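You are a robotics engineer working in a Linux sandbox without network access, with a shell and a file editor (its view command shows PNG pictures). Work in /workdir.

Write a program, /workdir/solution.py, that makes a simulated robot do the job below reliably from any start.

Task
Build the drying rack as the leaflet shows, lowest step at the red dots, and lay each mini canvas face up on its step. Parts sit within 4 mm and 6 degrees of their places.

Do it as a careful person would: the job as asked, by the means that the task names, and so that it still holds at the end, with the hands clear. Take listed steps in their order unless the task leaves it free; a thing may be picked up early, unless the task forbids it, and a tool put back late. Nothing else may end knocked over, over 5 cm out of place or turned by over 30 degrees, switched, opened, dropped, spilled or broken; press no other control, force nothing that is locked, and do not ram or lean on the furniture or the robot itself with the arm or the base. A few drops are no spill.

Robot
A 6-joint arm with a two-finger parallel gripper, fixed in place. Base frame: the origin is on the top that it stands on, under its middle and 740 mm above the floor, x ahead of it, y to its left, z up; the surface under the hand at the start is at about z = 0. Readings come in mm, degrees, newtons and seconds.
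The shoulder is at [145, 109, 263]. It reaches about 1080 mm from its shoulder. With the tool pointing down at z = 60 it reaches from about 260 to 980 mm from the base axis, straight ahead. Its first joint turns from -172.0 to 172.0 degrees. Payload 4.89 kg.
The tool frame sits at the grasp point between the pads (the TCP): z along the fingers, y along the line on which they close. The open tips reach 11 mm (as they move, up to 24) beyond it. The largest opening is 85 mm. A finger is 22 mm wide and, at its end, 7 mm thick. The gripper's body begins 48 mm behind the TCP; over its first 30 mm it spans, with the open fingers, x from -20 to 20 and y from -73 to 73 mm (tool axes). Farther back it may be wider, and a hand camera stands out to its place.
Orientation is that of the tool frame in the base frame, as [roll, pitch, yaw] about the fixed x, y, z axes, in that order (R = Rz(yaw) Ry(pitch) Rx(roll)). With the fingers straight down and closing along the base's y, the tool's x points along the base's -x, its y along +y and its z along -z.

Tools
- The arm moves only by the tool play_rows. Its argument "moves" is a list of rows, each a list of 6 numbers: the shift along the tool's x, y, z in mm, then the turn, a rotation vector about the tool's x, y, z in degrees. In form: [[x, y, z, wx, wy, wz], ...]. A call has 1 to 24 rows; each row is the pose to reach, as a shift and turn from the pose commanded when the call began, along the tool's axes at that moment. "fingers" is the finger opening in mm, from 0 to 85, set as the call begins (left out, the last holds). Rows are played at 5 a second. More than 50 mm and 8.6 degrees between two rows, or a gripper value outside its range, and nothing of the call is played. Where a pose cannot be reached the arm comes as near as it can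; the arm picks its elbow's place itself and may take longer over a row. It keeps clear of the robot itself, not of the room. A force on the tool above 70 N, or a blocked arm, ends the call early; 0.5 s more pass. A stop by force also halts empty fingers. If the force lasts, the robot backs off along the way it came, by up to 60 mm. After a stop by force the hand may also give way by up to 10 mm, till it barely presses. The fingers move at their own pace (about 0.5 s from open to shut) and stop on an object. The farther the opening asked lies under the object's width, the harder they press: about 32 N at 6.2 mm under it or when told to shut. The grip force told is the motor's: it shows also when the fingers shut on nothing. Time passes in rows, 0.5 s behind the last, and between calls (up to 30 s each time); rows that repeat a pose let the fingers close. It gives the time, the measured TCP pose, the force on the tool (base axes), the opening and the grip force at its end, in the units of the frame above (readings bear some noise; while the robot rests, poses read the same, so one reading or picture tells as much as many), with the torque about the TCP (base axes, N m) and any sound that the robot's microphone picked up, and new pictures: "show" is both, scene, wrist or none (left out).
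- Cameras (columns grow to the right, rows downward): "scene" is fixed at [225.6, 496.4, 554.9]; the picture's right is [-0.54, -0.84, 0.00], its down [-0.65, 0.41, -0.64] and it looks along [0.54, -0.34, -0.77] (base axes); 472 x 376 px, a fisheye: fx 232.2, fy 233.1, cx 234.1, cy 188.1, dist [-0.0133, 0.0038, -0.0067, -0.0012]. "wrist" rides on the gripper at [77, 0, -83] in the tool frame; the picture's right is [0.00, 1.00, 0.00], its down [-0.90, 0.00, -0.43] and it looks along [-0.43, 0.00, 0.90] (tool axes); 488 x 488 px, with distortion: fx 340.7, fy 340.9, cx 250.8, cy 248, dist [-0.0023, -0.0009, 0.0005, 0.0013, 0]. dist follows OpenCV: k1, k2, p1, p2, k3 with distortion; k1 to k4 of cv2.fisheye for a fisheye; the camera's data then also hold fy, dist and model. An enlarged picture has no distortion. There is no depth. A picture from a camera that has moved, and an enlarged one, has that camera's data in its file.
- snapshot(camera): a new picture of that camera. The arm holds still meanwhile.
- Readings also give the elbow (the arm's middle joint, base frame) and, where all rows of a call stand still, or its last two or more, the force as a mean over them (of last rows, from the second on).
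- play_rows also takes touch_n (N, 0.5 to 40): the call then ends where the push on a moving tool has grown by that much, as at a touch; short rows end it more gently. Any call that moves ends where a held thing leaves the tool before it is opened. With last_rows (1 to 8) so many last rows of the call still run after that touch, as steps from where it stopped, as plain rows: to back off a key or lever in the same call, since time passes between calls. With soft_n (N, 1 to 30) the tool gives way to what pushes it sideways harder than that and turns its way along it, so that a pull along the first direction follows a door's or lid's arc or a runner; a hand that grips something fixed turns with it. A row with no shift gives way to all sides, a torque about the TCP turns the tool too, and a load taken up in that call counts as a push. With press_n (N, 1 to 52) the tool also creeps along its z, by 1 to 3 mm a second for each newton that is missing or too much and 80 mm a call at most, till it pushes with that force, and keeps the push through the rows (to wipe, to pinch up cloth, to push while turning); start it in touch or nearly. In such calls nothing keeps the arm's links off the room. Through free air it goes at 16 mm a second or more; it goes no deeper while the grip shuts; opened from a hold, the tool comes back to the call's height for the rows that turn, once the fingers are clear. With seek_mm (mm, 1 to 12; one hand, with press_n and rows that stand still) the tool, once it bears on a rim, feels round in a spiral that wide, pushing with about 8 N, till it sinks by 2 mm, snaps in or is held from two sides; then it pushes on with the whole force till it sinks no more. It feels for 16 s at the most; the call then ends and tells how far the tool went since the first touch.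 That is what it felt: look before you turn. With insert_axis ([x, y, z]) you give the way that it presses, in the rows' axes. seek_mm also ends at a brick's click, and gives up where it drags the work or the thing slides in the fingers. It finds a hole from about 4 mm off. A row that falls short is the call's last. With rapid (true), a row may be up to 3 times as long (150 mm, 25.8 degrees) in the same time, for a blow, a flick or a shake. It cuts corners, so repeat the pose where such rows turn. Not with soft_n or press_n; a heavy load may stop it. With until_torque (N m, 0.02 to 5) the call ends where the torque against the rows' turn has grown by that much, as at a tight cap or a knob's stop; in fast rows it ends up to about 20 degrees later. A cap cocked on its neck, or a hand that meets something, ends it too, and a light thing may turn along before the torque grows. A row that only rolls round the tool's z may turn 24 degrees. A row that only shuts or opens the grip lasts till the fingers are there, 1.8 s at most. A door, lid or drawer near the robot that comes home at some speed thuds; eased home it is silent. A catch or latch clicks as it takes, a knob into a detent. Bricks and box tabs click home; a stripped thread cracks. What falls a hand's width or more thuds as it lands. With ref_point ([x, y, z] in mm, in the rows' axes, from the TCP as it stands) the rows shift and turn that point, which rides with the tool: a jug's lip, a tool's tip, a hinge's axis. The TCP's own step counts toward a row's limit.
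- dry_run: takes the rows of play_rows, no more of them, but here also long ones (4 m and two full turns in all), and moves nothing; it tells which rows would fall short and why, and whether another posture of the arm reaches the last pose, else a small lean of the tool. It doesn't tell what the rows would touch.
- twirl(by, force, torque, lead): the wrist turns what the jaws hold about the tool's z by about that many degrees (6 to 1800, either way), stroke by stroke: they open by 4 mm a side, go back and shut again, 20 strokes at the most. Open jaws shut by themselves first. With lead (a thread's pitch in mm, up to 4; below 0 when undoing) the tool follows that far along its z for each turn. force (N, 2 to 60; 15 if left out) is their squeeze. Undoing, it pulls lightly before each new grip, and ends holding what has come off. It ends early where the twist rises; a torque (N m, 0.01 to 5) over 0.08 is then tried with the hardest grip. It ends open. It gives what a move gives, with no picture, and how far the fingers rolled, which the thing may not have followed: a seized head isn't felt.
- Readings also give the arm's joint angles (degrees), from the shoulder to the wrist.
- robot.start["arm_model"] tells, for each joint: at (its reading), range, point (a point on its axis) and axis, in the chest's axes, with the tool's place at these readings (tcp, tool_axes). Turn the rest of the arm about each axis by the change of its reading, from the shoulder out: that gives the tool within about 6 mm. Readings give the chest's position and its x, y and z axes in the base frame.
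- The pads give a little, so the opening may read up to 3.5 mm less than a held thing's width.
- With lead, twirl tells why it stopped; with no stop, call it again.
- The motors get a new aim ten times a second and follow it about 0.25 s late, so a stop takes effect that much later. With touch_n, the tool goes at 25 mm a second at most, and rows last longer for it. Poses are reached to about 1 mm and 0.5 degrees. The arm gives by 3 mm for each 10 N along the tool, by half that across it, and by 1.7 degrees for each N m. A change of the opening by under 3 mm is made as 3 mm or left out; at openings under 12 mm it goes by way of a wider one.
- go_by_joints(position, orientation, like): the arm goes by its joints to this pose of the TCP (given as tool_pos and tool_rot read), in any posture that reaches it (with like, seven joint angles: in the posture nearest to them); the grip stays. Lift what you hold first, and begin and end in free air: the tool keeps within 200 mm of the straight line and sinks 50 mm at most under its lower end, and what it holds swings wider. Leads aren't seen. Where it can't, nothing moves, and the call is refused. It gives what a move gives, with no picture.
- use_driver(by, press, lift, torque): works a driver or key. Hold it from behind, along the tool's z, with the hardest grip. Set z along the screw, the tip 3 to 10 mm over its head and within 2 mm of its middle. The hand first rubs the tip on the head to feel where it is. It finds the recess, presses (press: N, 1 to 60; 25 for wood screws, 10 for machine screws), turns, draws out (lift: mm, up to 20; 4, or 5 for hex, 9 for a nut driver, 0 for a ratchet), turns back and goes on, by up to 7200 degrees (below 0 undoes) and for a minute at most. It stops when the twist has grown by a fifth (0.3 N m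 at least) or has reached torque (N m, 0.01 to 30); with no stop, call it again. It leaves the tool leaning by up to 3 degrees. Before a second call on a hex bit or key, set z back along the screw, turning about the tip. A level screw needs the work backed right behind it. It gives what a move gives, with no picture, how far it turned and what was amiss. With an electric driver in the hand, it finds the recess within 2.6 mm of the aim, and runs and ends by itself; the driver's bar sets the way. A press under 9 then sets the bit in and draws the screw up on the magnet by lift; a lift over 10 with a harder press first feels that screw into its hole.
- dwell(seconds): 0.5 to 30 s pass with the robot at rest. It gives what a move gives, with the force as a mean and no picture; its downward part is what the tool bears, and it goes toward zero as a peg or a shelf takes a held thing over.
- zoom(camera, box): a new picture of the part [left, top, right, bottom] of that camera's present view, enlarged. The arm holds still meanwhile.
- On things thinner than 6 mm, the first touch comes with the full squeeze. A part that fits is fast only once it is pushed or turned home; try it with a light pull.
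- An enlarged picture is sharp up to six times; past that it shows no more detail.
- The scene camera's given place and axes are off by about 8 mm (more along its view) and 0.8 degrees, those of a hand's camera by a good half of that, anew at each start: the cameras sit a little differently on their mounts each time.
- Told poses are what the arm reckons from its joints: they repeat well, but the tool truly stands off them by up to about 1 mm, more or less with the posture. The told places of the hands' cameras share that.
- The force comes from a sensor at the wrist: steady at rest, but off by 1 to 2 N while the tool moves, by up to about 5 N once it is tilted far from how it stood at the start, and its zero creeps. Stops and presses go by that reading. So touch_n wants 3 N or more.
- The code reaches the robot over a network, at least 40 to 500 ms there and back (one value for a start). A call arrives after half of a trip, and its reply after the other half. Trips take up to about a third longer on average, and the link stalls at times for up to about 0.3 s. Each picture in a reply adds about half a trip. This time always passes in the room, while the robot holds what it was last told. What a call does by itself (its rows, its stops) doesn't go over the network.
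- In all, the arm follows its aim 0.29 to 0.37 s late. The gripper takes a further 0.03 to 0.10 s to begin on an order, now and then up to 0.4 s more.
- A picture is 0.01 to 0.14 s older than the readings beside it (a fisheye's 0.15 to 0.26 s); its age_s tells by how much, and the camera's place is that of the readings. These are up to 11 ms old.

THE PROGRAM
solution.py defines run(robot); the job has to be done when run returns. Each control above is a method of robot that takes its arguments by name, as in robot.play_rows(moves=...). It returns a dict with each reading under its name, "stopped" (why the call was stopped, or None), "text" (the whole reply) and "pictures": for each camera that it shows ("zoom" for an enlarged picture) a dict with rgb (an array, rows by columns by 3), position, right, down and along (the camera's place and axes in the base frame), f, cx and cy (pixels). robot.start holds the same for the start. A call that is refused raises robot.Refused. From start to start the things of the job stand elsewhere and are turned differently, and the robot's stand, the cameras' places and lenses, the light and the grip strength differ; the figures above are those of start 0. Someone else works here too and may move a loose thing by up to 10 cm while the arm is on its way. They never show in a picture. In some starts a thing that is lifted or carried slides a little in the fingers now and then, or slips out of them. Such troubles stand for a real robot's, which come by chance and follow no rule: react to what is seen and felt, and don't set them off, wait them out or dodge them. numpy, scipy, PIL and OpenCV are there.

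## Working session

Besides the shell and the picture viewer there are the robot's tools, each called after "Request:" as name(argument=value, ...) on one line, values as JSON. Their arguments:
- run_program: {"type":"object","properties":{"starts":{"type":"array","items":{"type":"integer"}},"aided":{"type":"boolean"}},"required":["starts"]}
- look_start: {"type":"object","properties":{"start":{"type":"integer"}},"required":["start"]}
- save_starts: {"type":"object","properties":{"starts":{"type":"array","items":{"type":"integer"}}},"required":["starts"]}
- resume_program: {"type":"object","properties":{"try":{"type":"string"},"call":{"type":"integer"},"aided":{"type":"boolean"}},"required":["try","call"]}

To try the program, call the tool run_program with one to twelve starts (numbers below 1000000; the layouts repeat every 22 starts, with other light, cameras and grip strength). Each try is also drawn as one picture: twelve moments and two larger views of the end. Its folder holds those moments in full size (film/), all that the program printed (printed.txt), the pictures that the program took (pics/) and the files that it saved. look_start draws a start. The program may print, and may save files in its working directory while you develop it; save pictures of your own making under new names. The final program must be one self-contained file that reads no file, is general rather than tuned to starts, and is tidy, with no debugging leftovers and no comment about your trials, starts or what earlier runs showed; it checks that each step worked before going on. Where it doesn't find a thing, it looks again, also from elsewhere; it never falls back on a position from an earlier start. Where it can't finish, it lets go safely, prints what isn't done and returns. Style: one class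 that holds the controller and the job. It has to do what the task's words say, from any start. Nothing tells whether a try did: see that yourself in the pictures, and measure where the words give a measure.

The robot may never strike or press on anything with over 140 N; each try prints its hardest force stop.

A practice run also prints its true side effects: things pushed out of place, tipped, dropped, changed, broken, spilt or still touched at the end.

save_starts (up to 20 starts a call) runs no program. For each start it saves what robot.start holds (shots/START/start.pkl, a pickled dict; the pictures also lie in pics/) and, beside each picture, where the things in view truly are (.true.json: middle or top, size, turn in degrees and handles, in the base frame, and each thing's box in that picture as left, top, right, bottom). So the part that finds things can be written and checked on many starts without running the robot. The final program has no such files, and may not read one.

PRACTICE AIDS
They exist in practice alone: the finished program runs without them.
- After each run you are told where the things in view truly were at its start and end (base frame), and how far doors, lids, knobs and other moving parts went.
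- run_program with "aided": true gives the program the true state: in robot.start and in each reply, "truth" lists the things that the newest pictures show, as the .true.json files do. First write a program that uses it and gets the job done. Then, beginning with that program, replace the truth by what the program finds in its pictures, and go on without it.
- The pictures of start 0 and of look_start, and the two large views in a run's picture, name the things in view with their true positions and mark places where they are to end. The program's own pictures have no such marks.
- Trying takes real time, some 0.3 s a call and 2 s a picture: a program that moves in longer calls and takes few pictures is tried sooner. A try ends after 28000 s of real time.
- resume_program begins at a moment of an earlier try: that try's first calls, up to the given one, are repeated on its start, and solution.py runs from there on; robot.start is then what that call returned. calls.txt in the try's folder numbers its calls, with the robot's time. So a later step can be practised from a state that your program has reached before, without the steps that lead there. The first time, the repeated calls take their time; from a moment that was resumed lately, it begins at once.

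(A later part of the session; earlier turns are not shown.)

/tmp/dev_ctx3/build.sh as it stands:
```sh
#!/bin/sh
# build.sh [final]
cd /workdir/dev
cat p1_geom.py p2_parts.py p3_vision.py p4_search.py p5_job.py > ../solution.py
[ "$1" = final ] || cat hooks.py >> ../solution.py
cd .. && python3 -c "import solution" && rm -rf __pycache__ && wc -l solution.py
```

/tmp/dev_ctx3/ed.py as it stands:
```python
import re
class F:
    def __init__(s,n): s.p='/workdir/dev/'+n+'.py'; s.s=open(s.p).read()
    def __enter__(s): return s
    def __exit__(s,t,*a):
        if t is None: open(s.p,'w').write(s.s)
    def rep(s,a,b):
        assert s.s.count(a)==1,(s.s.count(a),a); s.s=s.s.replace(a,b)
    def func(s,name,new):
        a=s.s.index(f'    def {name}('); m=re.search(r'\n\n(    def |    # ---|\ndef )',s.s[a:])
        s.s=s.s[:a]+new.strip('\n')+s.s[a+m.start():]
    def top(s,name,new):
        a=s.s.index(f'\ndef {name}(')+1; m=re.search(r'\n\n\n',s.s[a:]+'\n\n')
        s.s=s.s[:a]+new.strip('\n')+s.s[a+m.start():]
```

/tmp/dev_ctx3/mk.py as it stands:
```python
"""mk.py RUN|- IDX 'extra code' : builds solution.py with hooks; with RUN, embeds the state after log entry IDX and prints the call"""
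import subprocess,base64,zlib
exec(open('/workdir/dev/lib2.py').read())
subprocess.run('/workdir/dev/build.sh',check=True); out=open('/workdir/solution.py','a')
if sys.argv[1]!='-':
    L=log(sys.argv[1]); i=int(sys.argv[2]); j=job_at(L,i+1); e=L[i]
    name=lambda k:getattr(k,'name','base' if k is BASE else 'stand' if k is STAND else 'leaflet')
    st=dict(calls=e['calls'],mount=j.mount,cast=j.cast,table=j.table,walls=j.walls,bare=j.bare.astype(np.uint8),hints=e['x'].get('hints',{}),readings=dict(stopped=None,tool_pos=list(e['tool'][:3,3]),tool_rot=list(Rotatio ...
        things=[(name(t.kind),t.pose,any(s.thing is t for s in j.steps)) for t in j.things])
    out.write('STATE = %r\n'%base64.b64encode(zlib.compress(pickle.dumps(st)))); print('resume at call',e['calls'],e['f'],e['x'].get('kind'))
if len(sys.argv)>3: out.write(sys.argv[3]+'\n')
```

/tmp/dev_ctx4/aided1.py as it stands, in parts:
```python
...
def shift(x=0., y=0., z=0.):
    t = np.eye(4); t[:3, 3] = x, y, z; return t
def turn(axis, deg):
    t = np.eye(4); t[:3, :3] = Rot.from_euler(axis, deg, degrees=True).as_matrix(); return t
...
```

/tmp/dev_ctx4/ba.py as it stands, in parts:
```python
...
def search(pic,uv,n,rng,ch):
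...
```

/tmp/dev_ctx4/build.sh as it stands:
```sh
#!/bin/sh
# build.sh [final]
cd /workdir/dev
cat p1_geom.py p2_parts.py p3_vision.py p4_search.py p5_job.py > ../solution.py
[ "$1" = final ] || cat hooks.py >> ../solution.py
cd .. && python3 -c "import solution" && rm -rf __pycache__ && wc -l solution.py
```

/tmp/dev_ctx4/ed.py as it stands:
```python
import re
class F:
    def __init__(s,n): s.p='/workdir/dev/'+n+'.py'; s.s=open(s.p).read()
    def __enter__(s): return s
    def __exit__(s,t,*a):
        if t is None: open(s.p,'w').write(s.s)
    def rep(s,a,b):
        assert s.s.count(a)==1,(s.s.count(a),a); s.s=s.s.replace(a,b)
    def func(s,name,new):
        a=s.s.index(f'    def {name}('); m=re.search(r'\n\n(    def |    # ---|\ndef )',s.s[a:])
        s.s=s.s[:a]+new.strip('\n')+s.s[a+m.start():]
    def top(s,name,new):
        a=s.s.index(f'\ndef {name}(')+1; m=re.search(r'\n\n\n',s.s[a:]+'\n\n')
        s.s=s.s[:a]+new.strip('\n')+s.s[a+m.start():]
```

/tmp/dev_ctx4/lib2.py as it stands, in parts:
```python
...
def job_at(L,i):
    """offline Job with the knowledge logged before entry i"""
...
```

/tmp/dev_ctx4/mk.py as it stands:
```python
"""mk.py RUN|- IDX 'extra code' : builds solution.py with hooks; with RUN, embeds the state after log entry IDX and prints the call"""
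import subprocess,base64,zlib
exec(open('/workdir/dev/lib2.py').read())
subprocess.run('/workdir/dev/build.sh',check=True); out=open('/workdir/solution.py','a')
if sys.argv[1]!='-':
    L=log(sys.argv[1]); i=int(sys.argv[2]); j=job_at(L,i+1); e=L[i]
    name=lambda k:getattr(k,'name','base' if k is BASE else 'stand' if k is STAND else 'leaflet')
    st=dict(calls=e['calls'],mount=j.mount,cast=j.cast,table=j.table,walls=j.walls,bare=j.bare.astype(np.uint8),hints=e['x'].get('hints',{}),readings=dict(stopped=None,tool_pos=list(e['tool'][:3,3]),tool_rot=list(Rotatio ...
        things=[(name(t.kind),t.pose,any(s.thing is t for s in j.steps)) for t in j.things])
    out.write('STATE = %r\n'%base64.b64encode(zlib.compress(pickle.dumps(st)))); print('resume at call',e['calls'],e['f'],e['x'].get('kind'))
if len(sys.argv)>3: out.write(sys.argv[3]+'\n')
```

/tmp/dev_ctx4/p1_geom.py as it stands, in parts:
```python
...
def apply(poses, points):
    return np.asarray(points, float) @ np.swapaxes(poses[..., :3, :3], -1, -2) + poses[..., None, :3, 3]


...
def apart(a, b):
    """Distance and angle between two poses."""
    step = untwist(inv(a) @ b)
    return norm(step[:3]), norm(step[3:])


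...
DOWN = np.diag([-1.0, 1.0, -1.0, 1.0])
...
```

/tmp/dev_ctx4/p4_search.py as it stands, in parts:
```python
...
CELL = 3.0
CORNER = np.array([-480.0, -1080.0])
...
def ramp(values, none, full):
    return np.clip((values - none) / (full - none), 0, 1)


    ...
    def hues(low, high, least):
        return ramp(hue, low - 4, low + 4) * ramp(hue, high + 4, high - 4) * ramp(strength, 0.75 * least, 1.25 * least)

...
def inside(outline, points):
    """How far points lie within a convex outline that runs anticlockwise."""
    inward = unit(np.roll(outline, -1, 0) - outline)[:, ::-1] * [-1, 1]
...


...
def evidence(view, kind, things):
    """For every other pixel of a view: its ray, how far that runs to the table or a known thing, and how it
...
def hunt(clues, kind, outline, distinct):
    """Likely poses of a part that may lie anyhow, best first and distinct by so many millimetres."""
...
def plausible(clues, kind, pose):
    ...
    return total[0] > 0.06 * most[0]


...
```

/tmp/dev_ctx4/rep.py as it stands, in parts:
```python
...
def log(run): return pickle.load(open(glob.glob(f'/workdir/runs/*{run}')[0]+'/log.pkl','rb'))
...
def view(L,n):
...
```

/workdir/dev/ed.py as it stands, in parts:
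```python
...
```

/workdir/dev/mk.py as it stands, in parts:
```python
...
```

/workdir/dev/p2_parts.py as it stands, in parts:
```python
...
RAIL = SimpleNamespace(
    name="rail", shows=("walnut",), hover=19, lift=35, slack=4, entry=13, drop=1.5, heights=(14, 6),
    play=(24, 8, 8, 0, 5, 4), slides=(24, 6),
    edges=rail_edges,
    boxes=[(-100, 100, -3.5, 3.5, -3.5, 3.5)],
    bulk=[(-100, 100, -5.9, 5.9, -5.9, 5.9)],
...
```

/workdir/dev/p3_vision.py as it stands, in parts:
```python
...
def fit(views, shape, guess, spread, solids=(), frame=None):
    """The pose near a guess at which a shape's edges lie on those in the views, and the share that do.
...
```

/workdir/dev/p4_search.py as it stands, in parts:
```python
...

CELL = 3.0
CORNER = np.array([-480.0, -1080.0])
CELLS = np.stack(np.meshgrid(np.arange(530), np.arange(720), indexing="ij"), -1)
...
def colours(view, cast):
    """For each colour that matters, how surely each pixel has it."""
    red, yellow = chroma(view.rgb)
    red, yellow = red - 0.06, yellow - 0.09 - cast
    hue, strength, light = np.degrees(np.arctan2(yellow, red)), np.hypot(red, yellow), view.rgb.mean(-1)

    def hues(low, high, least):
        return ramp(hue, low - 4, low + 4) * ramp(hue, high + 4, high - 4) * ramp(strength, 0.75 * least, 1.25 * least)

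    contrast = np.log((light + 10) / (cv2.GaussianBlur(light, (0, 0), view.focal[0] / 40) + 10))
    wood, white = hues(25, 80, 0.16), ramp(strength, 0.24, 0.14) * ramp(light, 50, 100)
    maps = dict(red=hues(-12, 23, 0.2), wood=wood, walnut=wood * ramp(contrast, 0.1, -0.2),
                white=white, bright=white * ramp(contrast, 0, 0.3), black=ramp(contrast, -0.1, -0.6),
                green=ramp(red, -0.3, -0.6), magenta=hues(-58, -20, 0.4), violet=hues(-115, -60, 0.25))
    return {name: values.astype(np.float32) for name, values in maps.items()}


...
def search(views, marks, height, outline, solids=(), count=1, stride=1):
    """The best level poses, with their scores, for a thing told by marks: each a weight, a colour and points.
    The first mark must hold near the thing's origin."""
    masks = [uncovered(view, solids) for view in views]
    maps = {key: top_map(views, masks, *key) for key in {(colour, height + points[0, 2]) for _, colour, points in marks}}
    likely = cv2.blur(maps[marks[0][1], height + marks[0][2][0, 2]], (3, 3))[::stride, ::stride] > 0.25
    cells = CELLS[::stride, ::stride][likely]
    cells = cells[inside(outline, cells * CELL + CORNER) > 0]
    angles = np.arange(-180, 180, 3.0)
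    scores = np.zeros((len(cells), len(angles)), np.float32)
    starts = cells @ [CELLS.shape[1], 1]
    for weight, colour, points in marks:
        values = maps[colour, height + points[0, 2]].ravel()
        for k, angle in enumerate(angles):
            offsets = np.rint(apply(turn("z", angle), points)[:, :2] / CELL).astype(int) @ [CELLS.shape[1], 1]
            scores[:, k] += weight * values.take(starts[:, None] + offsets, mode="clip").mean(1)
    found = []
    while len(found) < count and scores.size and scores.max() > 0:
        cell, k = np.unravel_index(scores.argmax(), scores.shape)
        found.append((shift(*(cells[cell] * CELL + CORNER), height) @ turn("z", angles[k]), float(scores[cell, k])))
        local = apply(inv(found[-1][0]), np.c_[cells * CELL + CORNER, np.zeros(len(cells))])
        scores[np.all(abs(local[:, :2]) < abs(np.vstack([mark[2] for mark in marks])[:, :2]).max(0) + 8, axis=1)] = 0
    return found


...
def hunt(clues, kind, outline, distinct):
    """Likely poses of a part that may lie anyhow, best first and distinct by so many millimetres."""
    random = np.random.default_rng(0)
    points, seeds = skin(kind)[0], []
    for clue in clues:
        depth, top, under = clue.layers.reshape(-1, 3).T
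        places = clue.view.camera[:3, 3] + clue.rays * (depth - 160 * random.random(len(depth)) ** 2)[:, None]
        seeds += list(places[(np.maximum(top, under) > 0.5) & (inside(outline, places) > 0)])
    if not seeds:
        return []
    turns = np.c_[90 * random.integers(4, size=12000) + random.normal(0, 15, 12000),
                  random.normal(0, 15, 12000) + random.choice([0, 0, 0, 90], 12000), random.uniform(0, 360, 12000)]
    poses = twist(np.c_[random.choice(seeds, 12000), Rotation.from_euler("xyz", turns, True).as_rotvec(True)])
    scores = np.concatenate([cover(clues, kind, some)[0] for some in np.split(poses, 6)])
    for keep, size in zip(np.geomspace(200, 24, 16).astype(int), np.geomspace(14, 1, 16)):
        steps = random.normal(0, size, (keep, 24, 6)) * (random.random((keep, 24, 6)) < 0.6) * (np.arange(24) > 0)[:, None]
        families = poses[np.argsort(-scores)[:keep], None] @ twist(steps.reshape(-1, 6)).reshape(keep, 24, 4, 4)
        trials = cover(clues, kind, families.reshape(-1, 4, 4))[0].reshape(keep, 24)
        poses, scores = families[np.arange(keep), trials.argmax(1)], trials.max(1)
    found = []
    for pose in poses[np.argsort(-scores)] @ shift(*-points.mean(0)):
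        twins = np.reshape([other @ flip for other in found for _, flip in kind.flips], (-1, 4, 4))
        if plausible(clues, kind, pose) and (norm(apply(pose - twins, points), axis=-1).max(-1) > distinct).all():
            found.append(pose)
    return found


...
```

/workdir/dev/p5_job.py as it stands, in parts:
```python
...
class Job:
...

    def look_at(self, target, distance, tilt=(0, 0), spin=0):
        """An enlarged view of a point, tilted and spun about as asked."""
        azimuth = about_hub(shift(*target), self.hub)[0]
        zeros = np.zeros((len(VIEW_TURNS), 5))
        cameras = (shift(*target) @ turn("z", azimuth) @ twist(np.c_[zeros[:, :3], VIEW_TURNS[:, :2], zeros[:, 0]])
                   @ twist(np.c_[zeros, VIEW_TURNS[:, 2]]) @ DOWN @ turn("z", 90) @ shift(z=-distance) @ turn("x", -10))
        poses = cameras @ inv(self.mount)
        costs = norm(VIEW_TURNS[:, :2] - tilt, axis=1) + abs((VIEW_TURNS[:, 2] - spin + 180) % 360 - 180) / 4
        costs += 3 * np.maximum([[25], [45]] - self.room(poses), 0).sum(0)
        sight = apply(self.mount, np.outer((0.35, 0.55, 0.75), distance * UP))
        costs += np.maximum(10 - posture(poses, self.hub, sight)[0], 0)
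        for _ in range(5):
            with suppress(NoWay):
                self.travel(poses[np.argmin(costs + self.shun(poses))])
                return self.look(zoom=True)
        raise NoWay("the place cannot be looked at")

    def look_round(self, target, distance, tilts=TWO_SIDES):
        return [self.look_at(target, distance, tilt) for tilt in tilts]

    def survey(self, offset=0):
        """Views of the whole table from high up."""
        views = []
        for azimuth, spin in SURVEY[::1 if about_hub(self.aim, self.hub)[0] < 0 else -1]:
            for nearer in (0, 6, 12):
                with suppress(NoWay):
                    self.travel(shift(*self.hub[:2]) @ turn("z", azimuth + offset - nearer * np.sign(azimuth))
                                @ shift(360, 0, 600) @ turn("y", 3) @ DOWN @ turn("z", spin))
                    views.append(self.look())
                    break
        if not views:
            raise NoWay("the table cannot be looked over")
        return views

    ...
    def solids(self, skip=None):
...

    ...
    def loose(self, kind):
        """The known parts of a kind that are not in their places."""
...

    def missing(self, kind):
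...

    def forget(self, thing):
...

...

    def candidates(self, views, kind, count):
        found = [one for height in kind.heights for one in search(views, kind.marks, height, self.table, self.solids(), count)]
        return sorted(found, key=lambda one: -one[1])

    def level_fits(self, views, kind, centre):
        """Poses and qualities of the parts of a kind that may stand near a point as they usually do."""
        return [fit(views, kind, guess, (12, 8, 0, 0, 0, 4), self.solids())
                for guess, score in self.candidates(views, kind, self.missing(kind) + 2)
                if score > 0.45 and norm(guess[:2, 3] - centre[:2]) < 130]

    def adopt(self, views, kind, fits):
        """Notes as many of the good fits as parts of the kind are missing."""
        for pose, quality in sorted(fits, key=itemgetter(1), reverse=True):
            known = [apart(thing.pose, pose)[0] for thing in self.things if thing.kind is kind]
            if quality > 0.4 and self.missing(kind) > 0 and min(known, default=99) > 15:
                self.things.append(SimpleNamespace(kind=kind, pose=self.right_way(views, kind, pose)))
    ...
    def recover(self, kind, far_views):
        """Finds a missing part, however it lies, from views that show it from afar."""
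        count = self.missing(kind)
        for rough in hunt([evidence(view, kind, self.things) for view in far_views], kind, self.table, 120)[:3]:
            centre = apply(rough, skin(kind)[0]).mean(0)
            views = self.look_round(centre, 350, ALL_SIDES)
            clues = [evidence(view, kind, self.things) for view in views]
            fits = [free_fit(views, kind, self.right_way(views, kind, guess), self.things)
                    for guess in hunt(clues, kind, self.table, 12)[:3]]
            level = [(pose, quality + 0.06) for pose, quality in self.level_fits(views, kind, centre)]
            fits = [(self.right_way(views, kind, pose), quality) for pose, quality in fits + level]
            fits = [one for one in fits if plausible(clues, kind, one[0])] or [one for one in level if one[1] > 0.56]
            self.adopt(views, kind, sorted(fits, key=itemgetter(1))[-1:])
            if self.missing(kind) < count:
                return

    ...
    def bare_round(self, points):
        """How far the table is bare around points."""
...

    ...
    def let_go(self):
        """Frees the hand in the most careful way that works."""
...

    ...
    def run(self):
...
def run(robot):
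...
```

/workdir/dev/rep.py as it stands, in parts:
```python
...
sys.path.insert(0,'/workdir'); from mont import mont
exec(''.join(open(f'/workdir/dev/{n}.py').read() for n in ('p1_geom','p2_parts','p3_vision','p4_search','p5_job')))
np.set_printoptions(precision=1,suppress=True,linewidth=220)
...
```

View /tmp/a.png

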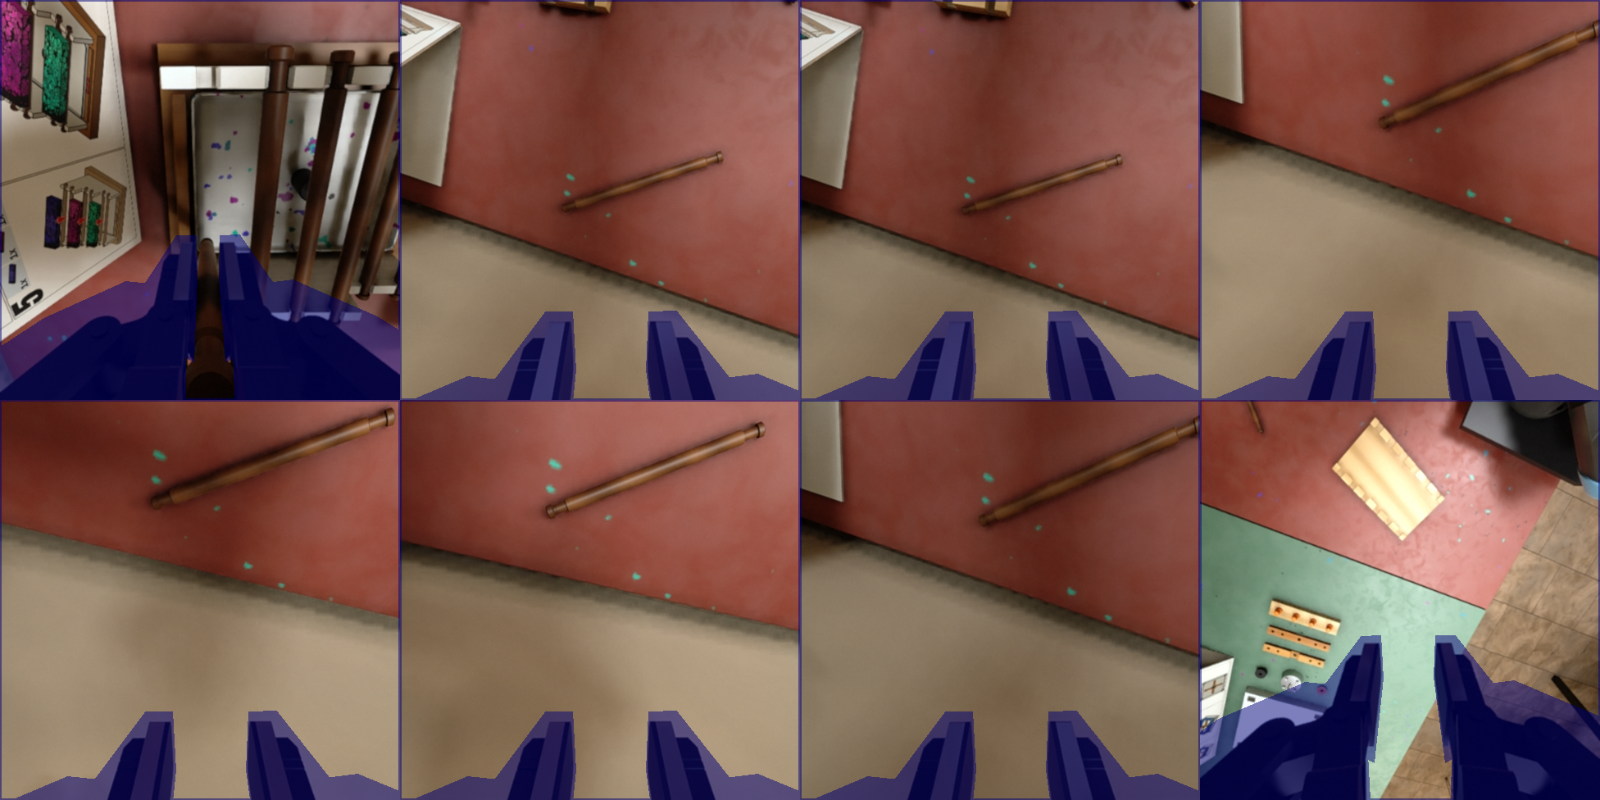

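```bash
cd /workdir; cat > /tmp/a.py <<'E'
exec(open('/workdir/dev/lib2.py').read())
L=log('037_start51')
ns=[e['x']['n'] for e in L if e['f']=='look']
rows=[[],[],[],[]]
for n in (2,6,9,10):
    v=view(L,n); c=v.colours
    alone=c['wood']*ramp(cv2.GaussianBlur(c['wood'],(0,0),v.focal[0]/20),0.5,0.3)
    for r,im in zip(rows,(v.rgb,c['wood'],c['walnut'],alone)): r.append(cv2.resize(im if im.ndim==3 else np.dstack([im*255]*3),(330,330)))
cv2.imwrite('/tmp/a.png',np.vstack([np.hstack(r) for r in rows]).clip(0,255).astype(np.uint8)[...,::-1])
E
python3 /tmp/a.py; python3 dev/rep.py 037_start51 130 330 | grep -v "short\|TRAVEL" | cut -c1-150 | head -40
```

```text
133  hunt [8, 9, 10, 11, 12, 13] [array([ 401. , -732.9,   12.6])]
150  hunt [14, 15, 16, 17] [array([ 398.2, -726.1,   23.2]), array([ 396.8, -725.8,   23.9]), array([ 393.3, -716.7,   37.5]), array([ 385.6, -727.6, 
151  fit rail [14, 15, 16, 17] q0.22 moved [ 3.2  0.2 -1.8  0.  -0.  -2.9] [-592.0 -71.4 -85.6 p-0.0 y-89.3]
152  fit rail [14, 15, 16, 17] q0.23 moved [-1.5 -0.7 -3.1  0.  -0.  -2.9] [-592.7 -74.7 -86.9 p-0.0 y-89.3]
160  fit rail [14, 15, 16, 17] q0.23 moved [-3.  -0.8 -5.1  0.  -0.   1.2] [592.5 63.8 -88.2 p-0.0 y90.0]
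161  fit rail [14, 15, 16, 17] q0.22 moved [-0.6  0.8 -3.2  0.  -0.   1.1] [591.1 74.2 -86.2 p-0.0 y89.9]
169  fit rail [14, 15, 16, 17] q0.16 moved [-1.9 -3.6  1.5 -0.  -0.  -3.1] [-587.1 -61.9 -68.0 p-0.0 y-85.6]
170  fit rail [14, 15, 16, 17] q0.15 moved [ 1.6 -5.3  0.1  0.  -0.  -3.2] [-587.3 -73.5 -69.4 p-0.0 y-85.7]
178  search walnut 14 [0.7, 0.53, 0.47]
179  search walnut 14 [0.27, 0.2, 0.14]
180  fit rail [14, 15, 16, 17] q0.25 moved [ 1.9  0.9 -0.  -0.   0.   0. ] [595.9 70.1 -123.0 p0.0 y-90.0]
181  fit rail [14, 15, 16, 17] q0.23 moved [ 1.2  1.4 -0.   0.  -0.   0.4] [597.4 53.8 -63.0 p-0.0 y-89.6]
182 RECOVER cpu22  [] truth [([579.0, 198.0, 6.0], 126.0, 0), ([366.0, -134.0, 137.0], 90.0, 0)]
183  search walnut 8 [0.68, 0.58, 0.58]
184  search walnut 8 [0.64, 0.57, 0.44]
193  search walnut 18 [0.6, 0.44, 0.27]
194  search walnut 18 [0.32, 0.17, 0.17]
195  fit rail [18, 19] q0.32 moved [ 3.9  1.7 -0.   0.  -0.   0.5] [596.7 134.1 -123.0 p-0.0 y-89.5]
196 INSPECT t792 call 380 cpu1 
205  search walnut 20 [0.3, 0.21, 0.13]
206  search walnut 20 [0.34, 0.26, 0.21]
207 INSPECT t806 call 388 cpu1 
216  search walnut 22 [0.64, 0.62, 0.27]
217  search walnut 22 [0.63, 0.35, 0.23]
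218  fit rail [22, 23] q0.36 moved [ 3.1  0.7 -0.   0.   0.   0.4] [0.7 2.5 8.0 p0.0 y0.4]
219  fit rail [22, 23] q0.38 moved [-1.3  1.1  0.   0.  -0.   0.3] [0.5 3.6 0.0 p-0.0 y0.3]
220  fit rail [22, 23] q0.23 moved [-7.7  1.8 -0.  -0.   0.  -0.2] [73.3 93.6 8.0 p0.0 y-36.2]
221 INSPECT t817 call 395 cpu2 
222 DO t817 call 395 cpu46 Unseen('no rail is to be seen')
247  hunt [24, 25, 26, 27, 28, 29] [array([654.5,  30.3,  98.2]), array([ 400.4, -715.2,   40.1])]
264  hunt [30, 31, 32, 33] [array([702.5,  37.7,   9.1]), array([703.2,  10. ,   7.9]), array([703.1,  -3.6,   8.8]), array([700.6,  57.8,  13.5])]
265  fit rail [30, 31, 32, 33] q0.29 moved [-3.4 -1.8 -6.2 -0.   0.   0.4] [-209.2 -2.7 -3.1 p0.0 y-36.1]
266  fit rail [30, 31, 32, 33] q0.29 moved [-1.9 -1.6 -6.  -0.   0.   0.4] [-201.6 -8.2 -2.9 p0.0 y-36.1]
274  fit rail [30, 31, 32, 33] q0.28 moved [-2.3 -1.1 -5.3  0.   0.   0.8] [-230.7 12.9 -3.4 p0.0 y-36.1]
275  fit rail [30, 31, 32, 33] q0.27 moved [ 2.5 -0.5 -4.4  0.   0.   0.8] [-220.2 5.7 -2.5 p0.0 y-36.1]
283  fit rail [30, 31, 32, 33] q0.27 moved [-0.4 -0.7 -5.4 -0.   0.   0.9] [-240.1 20.2 -2.6 p0.0 y-36.1]
284  fit rail [30, 31, 32, 33] q0.28 moved [ 2.9 -1.  -6.2  0.  -0.   0.9] [-231.2 13.2 -3.4 p-0.0 y-36.1]
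292  search walnut 30 [0.76, 0.64, 0.52]
293  search walnut 30 [0.78, 0.45, 0.42]
310  hunt [34, 35, 36, 37] [array([ 398.5, -733.7,   14.4]), array([ 395.8, -728.4,   22.8]), array([ 386.6, -736.3,    9.9]), array([ 371. , -735.5, 
```

View /tmp/a.png

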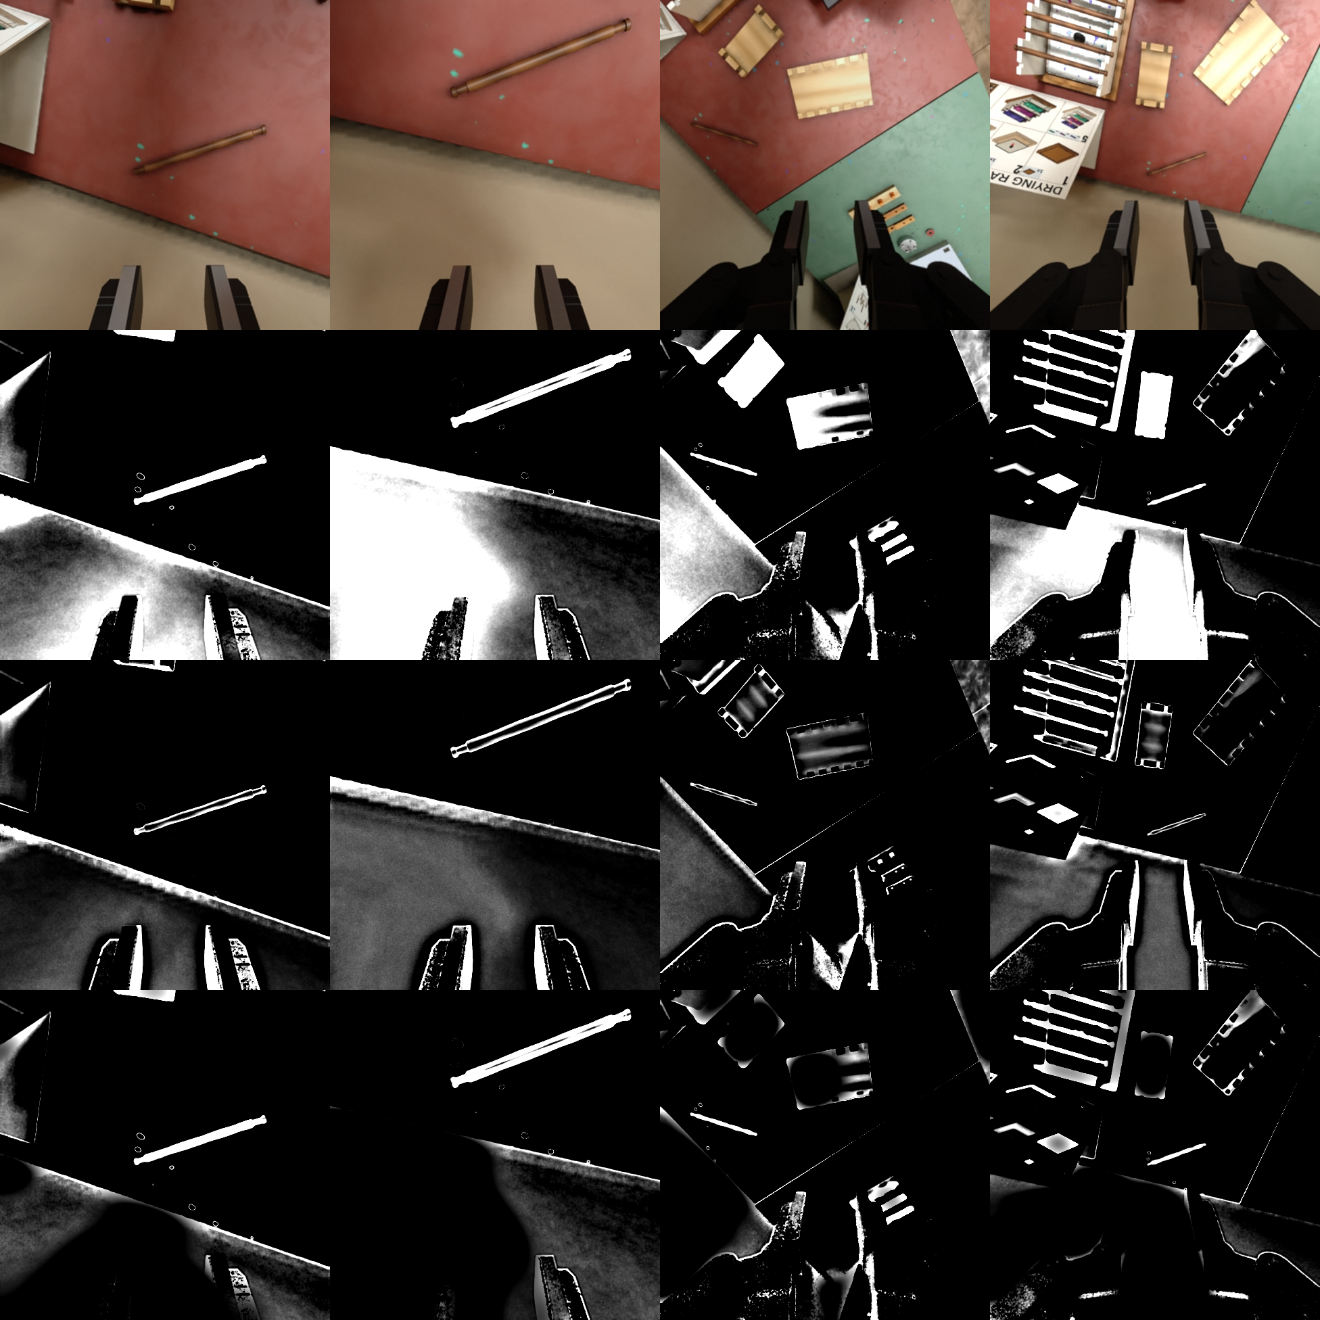

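```bash
cd /workdir; cat > /tmp/e.py <<'E'
exec(open('/workdir/dev/ed.py').read())
with F('p4_search') as f:
    f.rep('''    maps = dict(red=hues(-12, 23, 0.2), wood=wood, walnut=wood * ramp(contrast, 0.1, -0.2),
''','''    alone = ramp(cv2.GaussianBlur(wood, (0, 0), view.focal[0] / 20), 0.45, 0.3)
    maps = dict(red=hues(-12, 23, 0.2), wood=wood, walnut=wood * np.maximum(ramp(contrast, 0.1, -0.2), alone),
''')
    f.rep("cells[inside(outline, cells * CELL + CORNER) > 0]","cells[inside(outline, cells * CELL + CORNER) > EDGE_MARGIN]")
    f.rep("(inside(outline, places) > 0)","(inside(outline, places) > EDGE_MARGIN)")
    f.rep("CELL = 3.0\n","CELL, EDGE_MARGIN = 3.0, 18\n")
    f.rep('''    for pose in poses[np.argsort(-scores)] @ shift(*-points.mean(0)):
''','''    poses = poses[np.argsort(-scores)]
    for pose in poses[inside(outline, poses[:, :3, 3]) > EDGE_MARGIN] @ shift(*-points.mean(0)):
''')
with F('p5_job') as f:
    f.func('level_fits','''
    def level_fits(self, views, kind, centre):
        """Poses and qualities of the parts of a kind that may stand near a point as they usually do;
        clear colours make up for faint edges."""
        fits = []
        for guess, score in self.candidates(views, kind, self.missing(kind) + 2):
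            if score > 0.45 and norm(guess[:2, 3] - centre[:2]) < 130:
                pose, quality = fit(views, kind, guess, (12, 8, 0, 0, 0, 4), self.solids())
                fits.append((pose, quality + 0.08 * (score > 0.85) * ramp(quality, 0.5, 0.35)))
        return fits
''')
E
python3 /tmp/e.py; cat > /tmp/a.py <<'E'
exec(open('/workdir/dev/lib2.py').read())
L=log('037_start51'); j=job_at(L,33); j.things=[t for t in j.things if not(t.kind is RAIL and t.pose[2,3]<20)]
for ns in ((2,3),(4,5,6,7),(8,9,10,11,12,13),(22,23)):
    vs=[view(L,n) for n in ns]; cl=[evidence(v,RAIL,j.things) for v in vs]
    print(ns,[(p[:3,3],round(s,2)) for p,s in j.candidates(vs,RAIL,3)][:4],'hunt',[p[:3,3] for p in hunt(cl,RAIL,j.table,120)][:3])
    print('   ',[(p[:3,3],round(q,2),plausible(cl,RAIL,p)) for p,q in j.level_fits(vs,RAIL,np.array([579,198]))])
m=99
for d in sorted(glob.glob('/workdir/runs/03[356]*')):
    L=log(d.split('/')[-1]); T=[e['x']['table'] for e in L if e['f']=='find_rack'][-1]
    th=[e['x']['things'] for e in L if e['f']=='inspect'][5]
    x=min((inside(T,p[:3,3]),n) for n,p,_ in th if n!='stand')
    if x[0]<70: print(d[-11:],x)
E
python3 /tmp/a.py
```

```text
(2, 3) [(array([582., 198.,   6.]), 1.0), (array([579., 198.,  14.]), 1.0), (array([ 636., -102.,    6.]), 0.38), (array([627., -93.,  14.]), 0.38)] hunt [array([676.7, 125.9,  72.9]), array([678.9, 178.9,  68.6]), array([558.8, 213.9,  79.1])]
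    [(array([582.3, 200.3,   6. ]), np.float64(0.46), np.True_), (array([581.9, 199.4,  14. ]), np.float64(0.46), np.True_)]
(4, 5, 6, 7) [(array([582., 198.,   6.]), 0.98), (array([579., 198.,  14.]), 0.98), (array([663., -87.,  14.]), 0.26), (array([666., -96.,   6.]), 0.25)] hunt [array([578.1, 198.7,   8.9])]
    [(array([579.4, 198.5,   6. ]), np.float64(0.45), np.True_), (array([578.9, 195.8,  14. ]), np.float64(0.36), np.True_)]
(8, 9, 10, 11, 12, 13) [(array([579., 201.,   6.]), 0.96), (array([576., 198.,  14.]), 0.95), (array([ 441., -129.,    6.]), 0.68), (array([ 438., -123.,   14.]), 0.59)] hunt [array([577.7, 197.7,  10. ])]
    [(array([577.4, 196.1,   6. ]), np.float64(0.5), np.True_), (array([573.6, 195. ,  14. ]), np.float64(0.49), np.True_)]
(22, 23) [(array([579., 198.,  14.]), 1.0), (array([582., 195.,   6.]), 1.0), (array([597., 120.,   6.]), 0.15), (array([672., 222.,  14.]), 0.15)] hunt [array([575.9, 197.7,  33.3]), array([554.5, 219.2,  63.9])]
    [(array([581.4, 198.9,  14. ]), np.float64(0.43), np.True_), (array([578.6, 197. ,   6. ]), np.float64(0.43), np.True_)]
```

```bash
cd /workdir; cat > /tmp/e.py <<'E'
exec(open('/workdir/dev/ed.py').read())
with F('p5_job') as f:
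    f.func('candidates','''
    def candidates(self, views, kind, count):
        """Level poses and colour scores for a kind of part, best first; nothing lies high where the table was bare."""
        found = [(pose, score) for height in kind.heights
                 for pose, score in search(views, kind.marks, height, self.table, self.solids(), count)
                 if height == min(kind.heights) or not self.bare_round(pose[:3, 3])]
        return sorted(found, key=itemgetter(1), reverse=True)
''')
    f.rep('''        for rough in hunt([evidence(view, kind, self.things) for view in far_views], kind, self.table, 120)[:3]:
''','''        clear = [pose for pose, score in self.candidates(far_views, kind, 1)[:1] if score > 0.85]
        for rough in clear + hunt([evidence(view, kind, self.things) for view in far_views], kind, self.table, 120)[:3]:
''')
    f.rep('''    def look_at(self, target, distance, tilt=(0, 0), spin=0):
        """An enlarged view of a point, tilted and spun about as asked."""''','''    def look_at(self, target, distance, tilt, spin=0, earlier=()):
        """An enlarged view of a point, tilted and spun about as asked and not from where an earlier one was taken."""''')
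    f.rep('''        sight = apply(''','''        costs += sum(60 * ramp(norm(cameras[:, :3, 3] - view.camera[:3, 3], axis=1), 110, 30) for view in earlier)
        sight = apply(''')
    f.rep('''        return [self.look_at(target, distance, tilt) for tilt in tilts]''','''        views = []
        for tilt in tilts:
            views.append(self.look_at(target, distance, tilt, earlier=views))
        return views''')
E
python3 /tmp/e.py; cat > /tmp/mk51.sh <<'E'
python3 dev/mk.py 036_start51 506 "
def SCRIPT(j):
    rail = j.loose(RAIL)[0]; j.forget(rail)
    g = min(RAIL.grips, key=lambda g: apart(rail.pose @ g.take, shift(161.5, 318.1, 33.3) @ turn('z', 66 + 180) @ DOWN)[0] + g.cost)
    j.held = SimpleNamespace(kind=RAIL, grip=inv(g.hold), gaps=g.gaps, taken=rail.pose @ g.take, origin=rail.pose)
    j.shaken = True; j.let_go(); j.prepare = j.make_room = lambda: None; j.run()
"
E
bash /tmp/mk51.sh
```

```text
1749 solution.py
resume at call 296 do rail
```

Request:
resume_program(try="036_start51", call=313, aided=true)

```text
start 51: the program ran to its end; ended at 953 s after 155 calls; force stops 0; side effects: none; picture: runs/038_start51/film.png
truly, at the start (base frame, mm): drip tray middle [267.0, -355.0, 15.0], turned -93.0 degrees; stepped side middle [344.0, 86.0, 72.0], turned -83.0 degrees; stepped side middle [350.0, 41.0, 72.0], turned -83.0 degrees; wooden rail middle [157.0, 307.0, 14.0], turned -114.0 degrees; wooden rail middle [190.0, 293.0, 14.0], turned -114.0 degrees; wooden rail middle [223.0, 278.0, 14.0], turned -114.0 degrees; wooden rail middle [256.0, 263.0, 14.0], turned -114.0 degrees; wooden rail middle [289.0, 249.0, 14.0], turned -114.0 degrees; wooden rail middle [322.0, 234.0, 14.0], turned -114.0 degrees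; green mini canvas middle [314.0, -539.0, 9.0], turned -98.0 degrees; magenta mini canvas middle [420.0, -619.0, 9.0], turned 93.0 degrees; violet mini canvas middle [149.0, -541.0, 9.0], turned 101.0 degrees; leaflet middle [568.0, -259.0, 133.0], turned -90.0 degrees; oak base middle [310.0, -133.0, 18.0], turned -90.0 degrees
truly, at the end (base frame, mm): drip tray middle [309.0, -133.0, 44.0], turned -90.0 degrees; stepped side middle [310.0, -45.0, 77.0], turned -90.0 degrees; stepped side middle [310.0, -221.0, 77.0], turned -90.0 degrees; wooden rail middle [398.0, -134.0, 137.0], turned -90.0 degrees; wooden rail middle [366.0, -134.0, 137.0], turned 90.0 degrees; wooden rail middle [326.0, -134.0, 107.0], turned 90.0 degrees; wooden rail middle [294.0, -133.0, 107.0], turned 90.0 degrees; wooden rail middle [254.0, -133.0, 77.0], turned 90.0 degrees; wooden rail middle [222.0, -133.0, 77.0], turned 90.0 degrees; green mini canvas middle [238.0, -133.0, 91.0], turned -90.0 degrees; magenta mini canvas middle [310.0, -134.0, 121.0], turned -90.0 degrees; violet mini canvas middle [383.0, -133.0, 151.0], turned -90.0 degrees; leaflet middle [568.0, -259.0, 133.0], turned -90.0 degrees; oak base middle [310.0, -133.0, 18.0], turned -90.0 degrees; side stand middle [347.0, 64.0, 13.0], turned -83.0 degrees
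The rack is built and the canvases lie on it.
```

```bash
cd /workdir; python3 dev/mk.py - 0
```

```text
1749 solution.py
```

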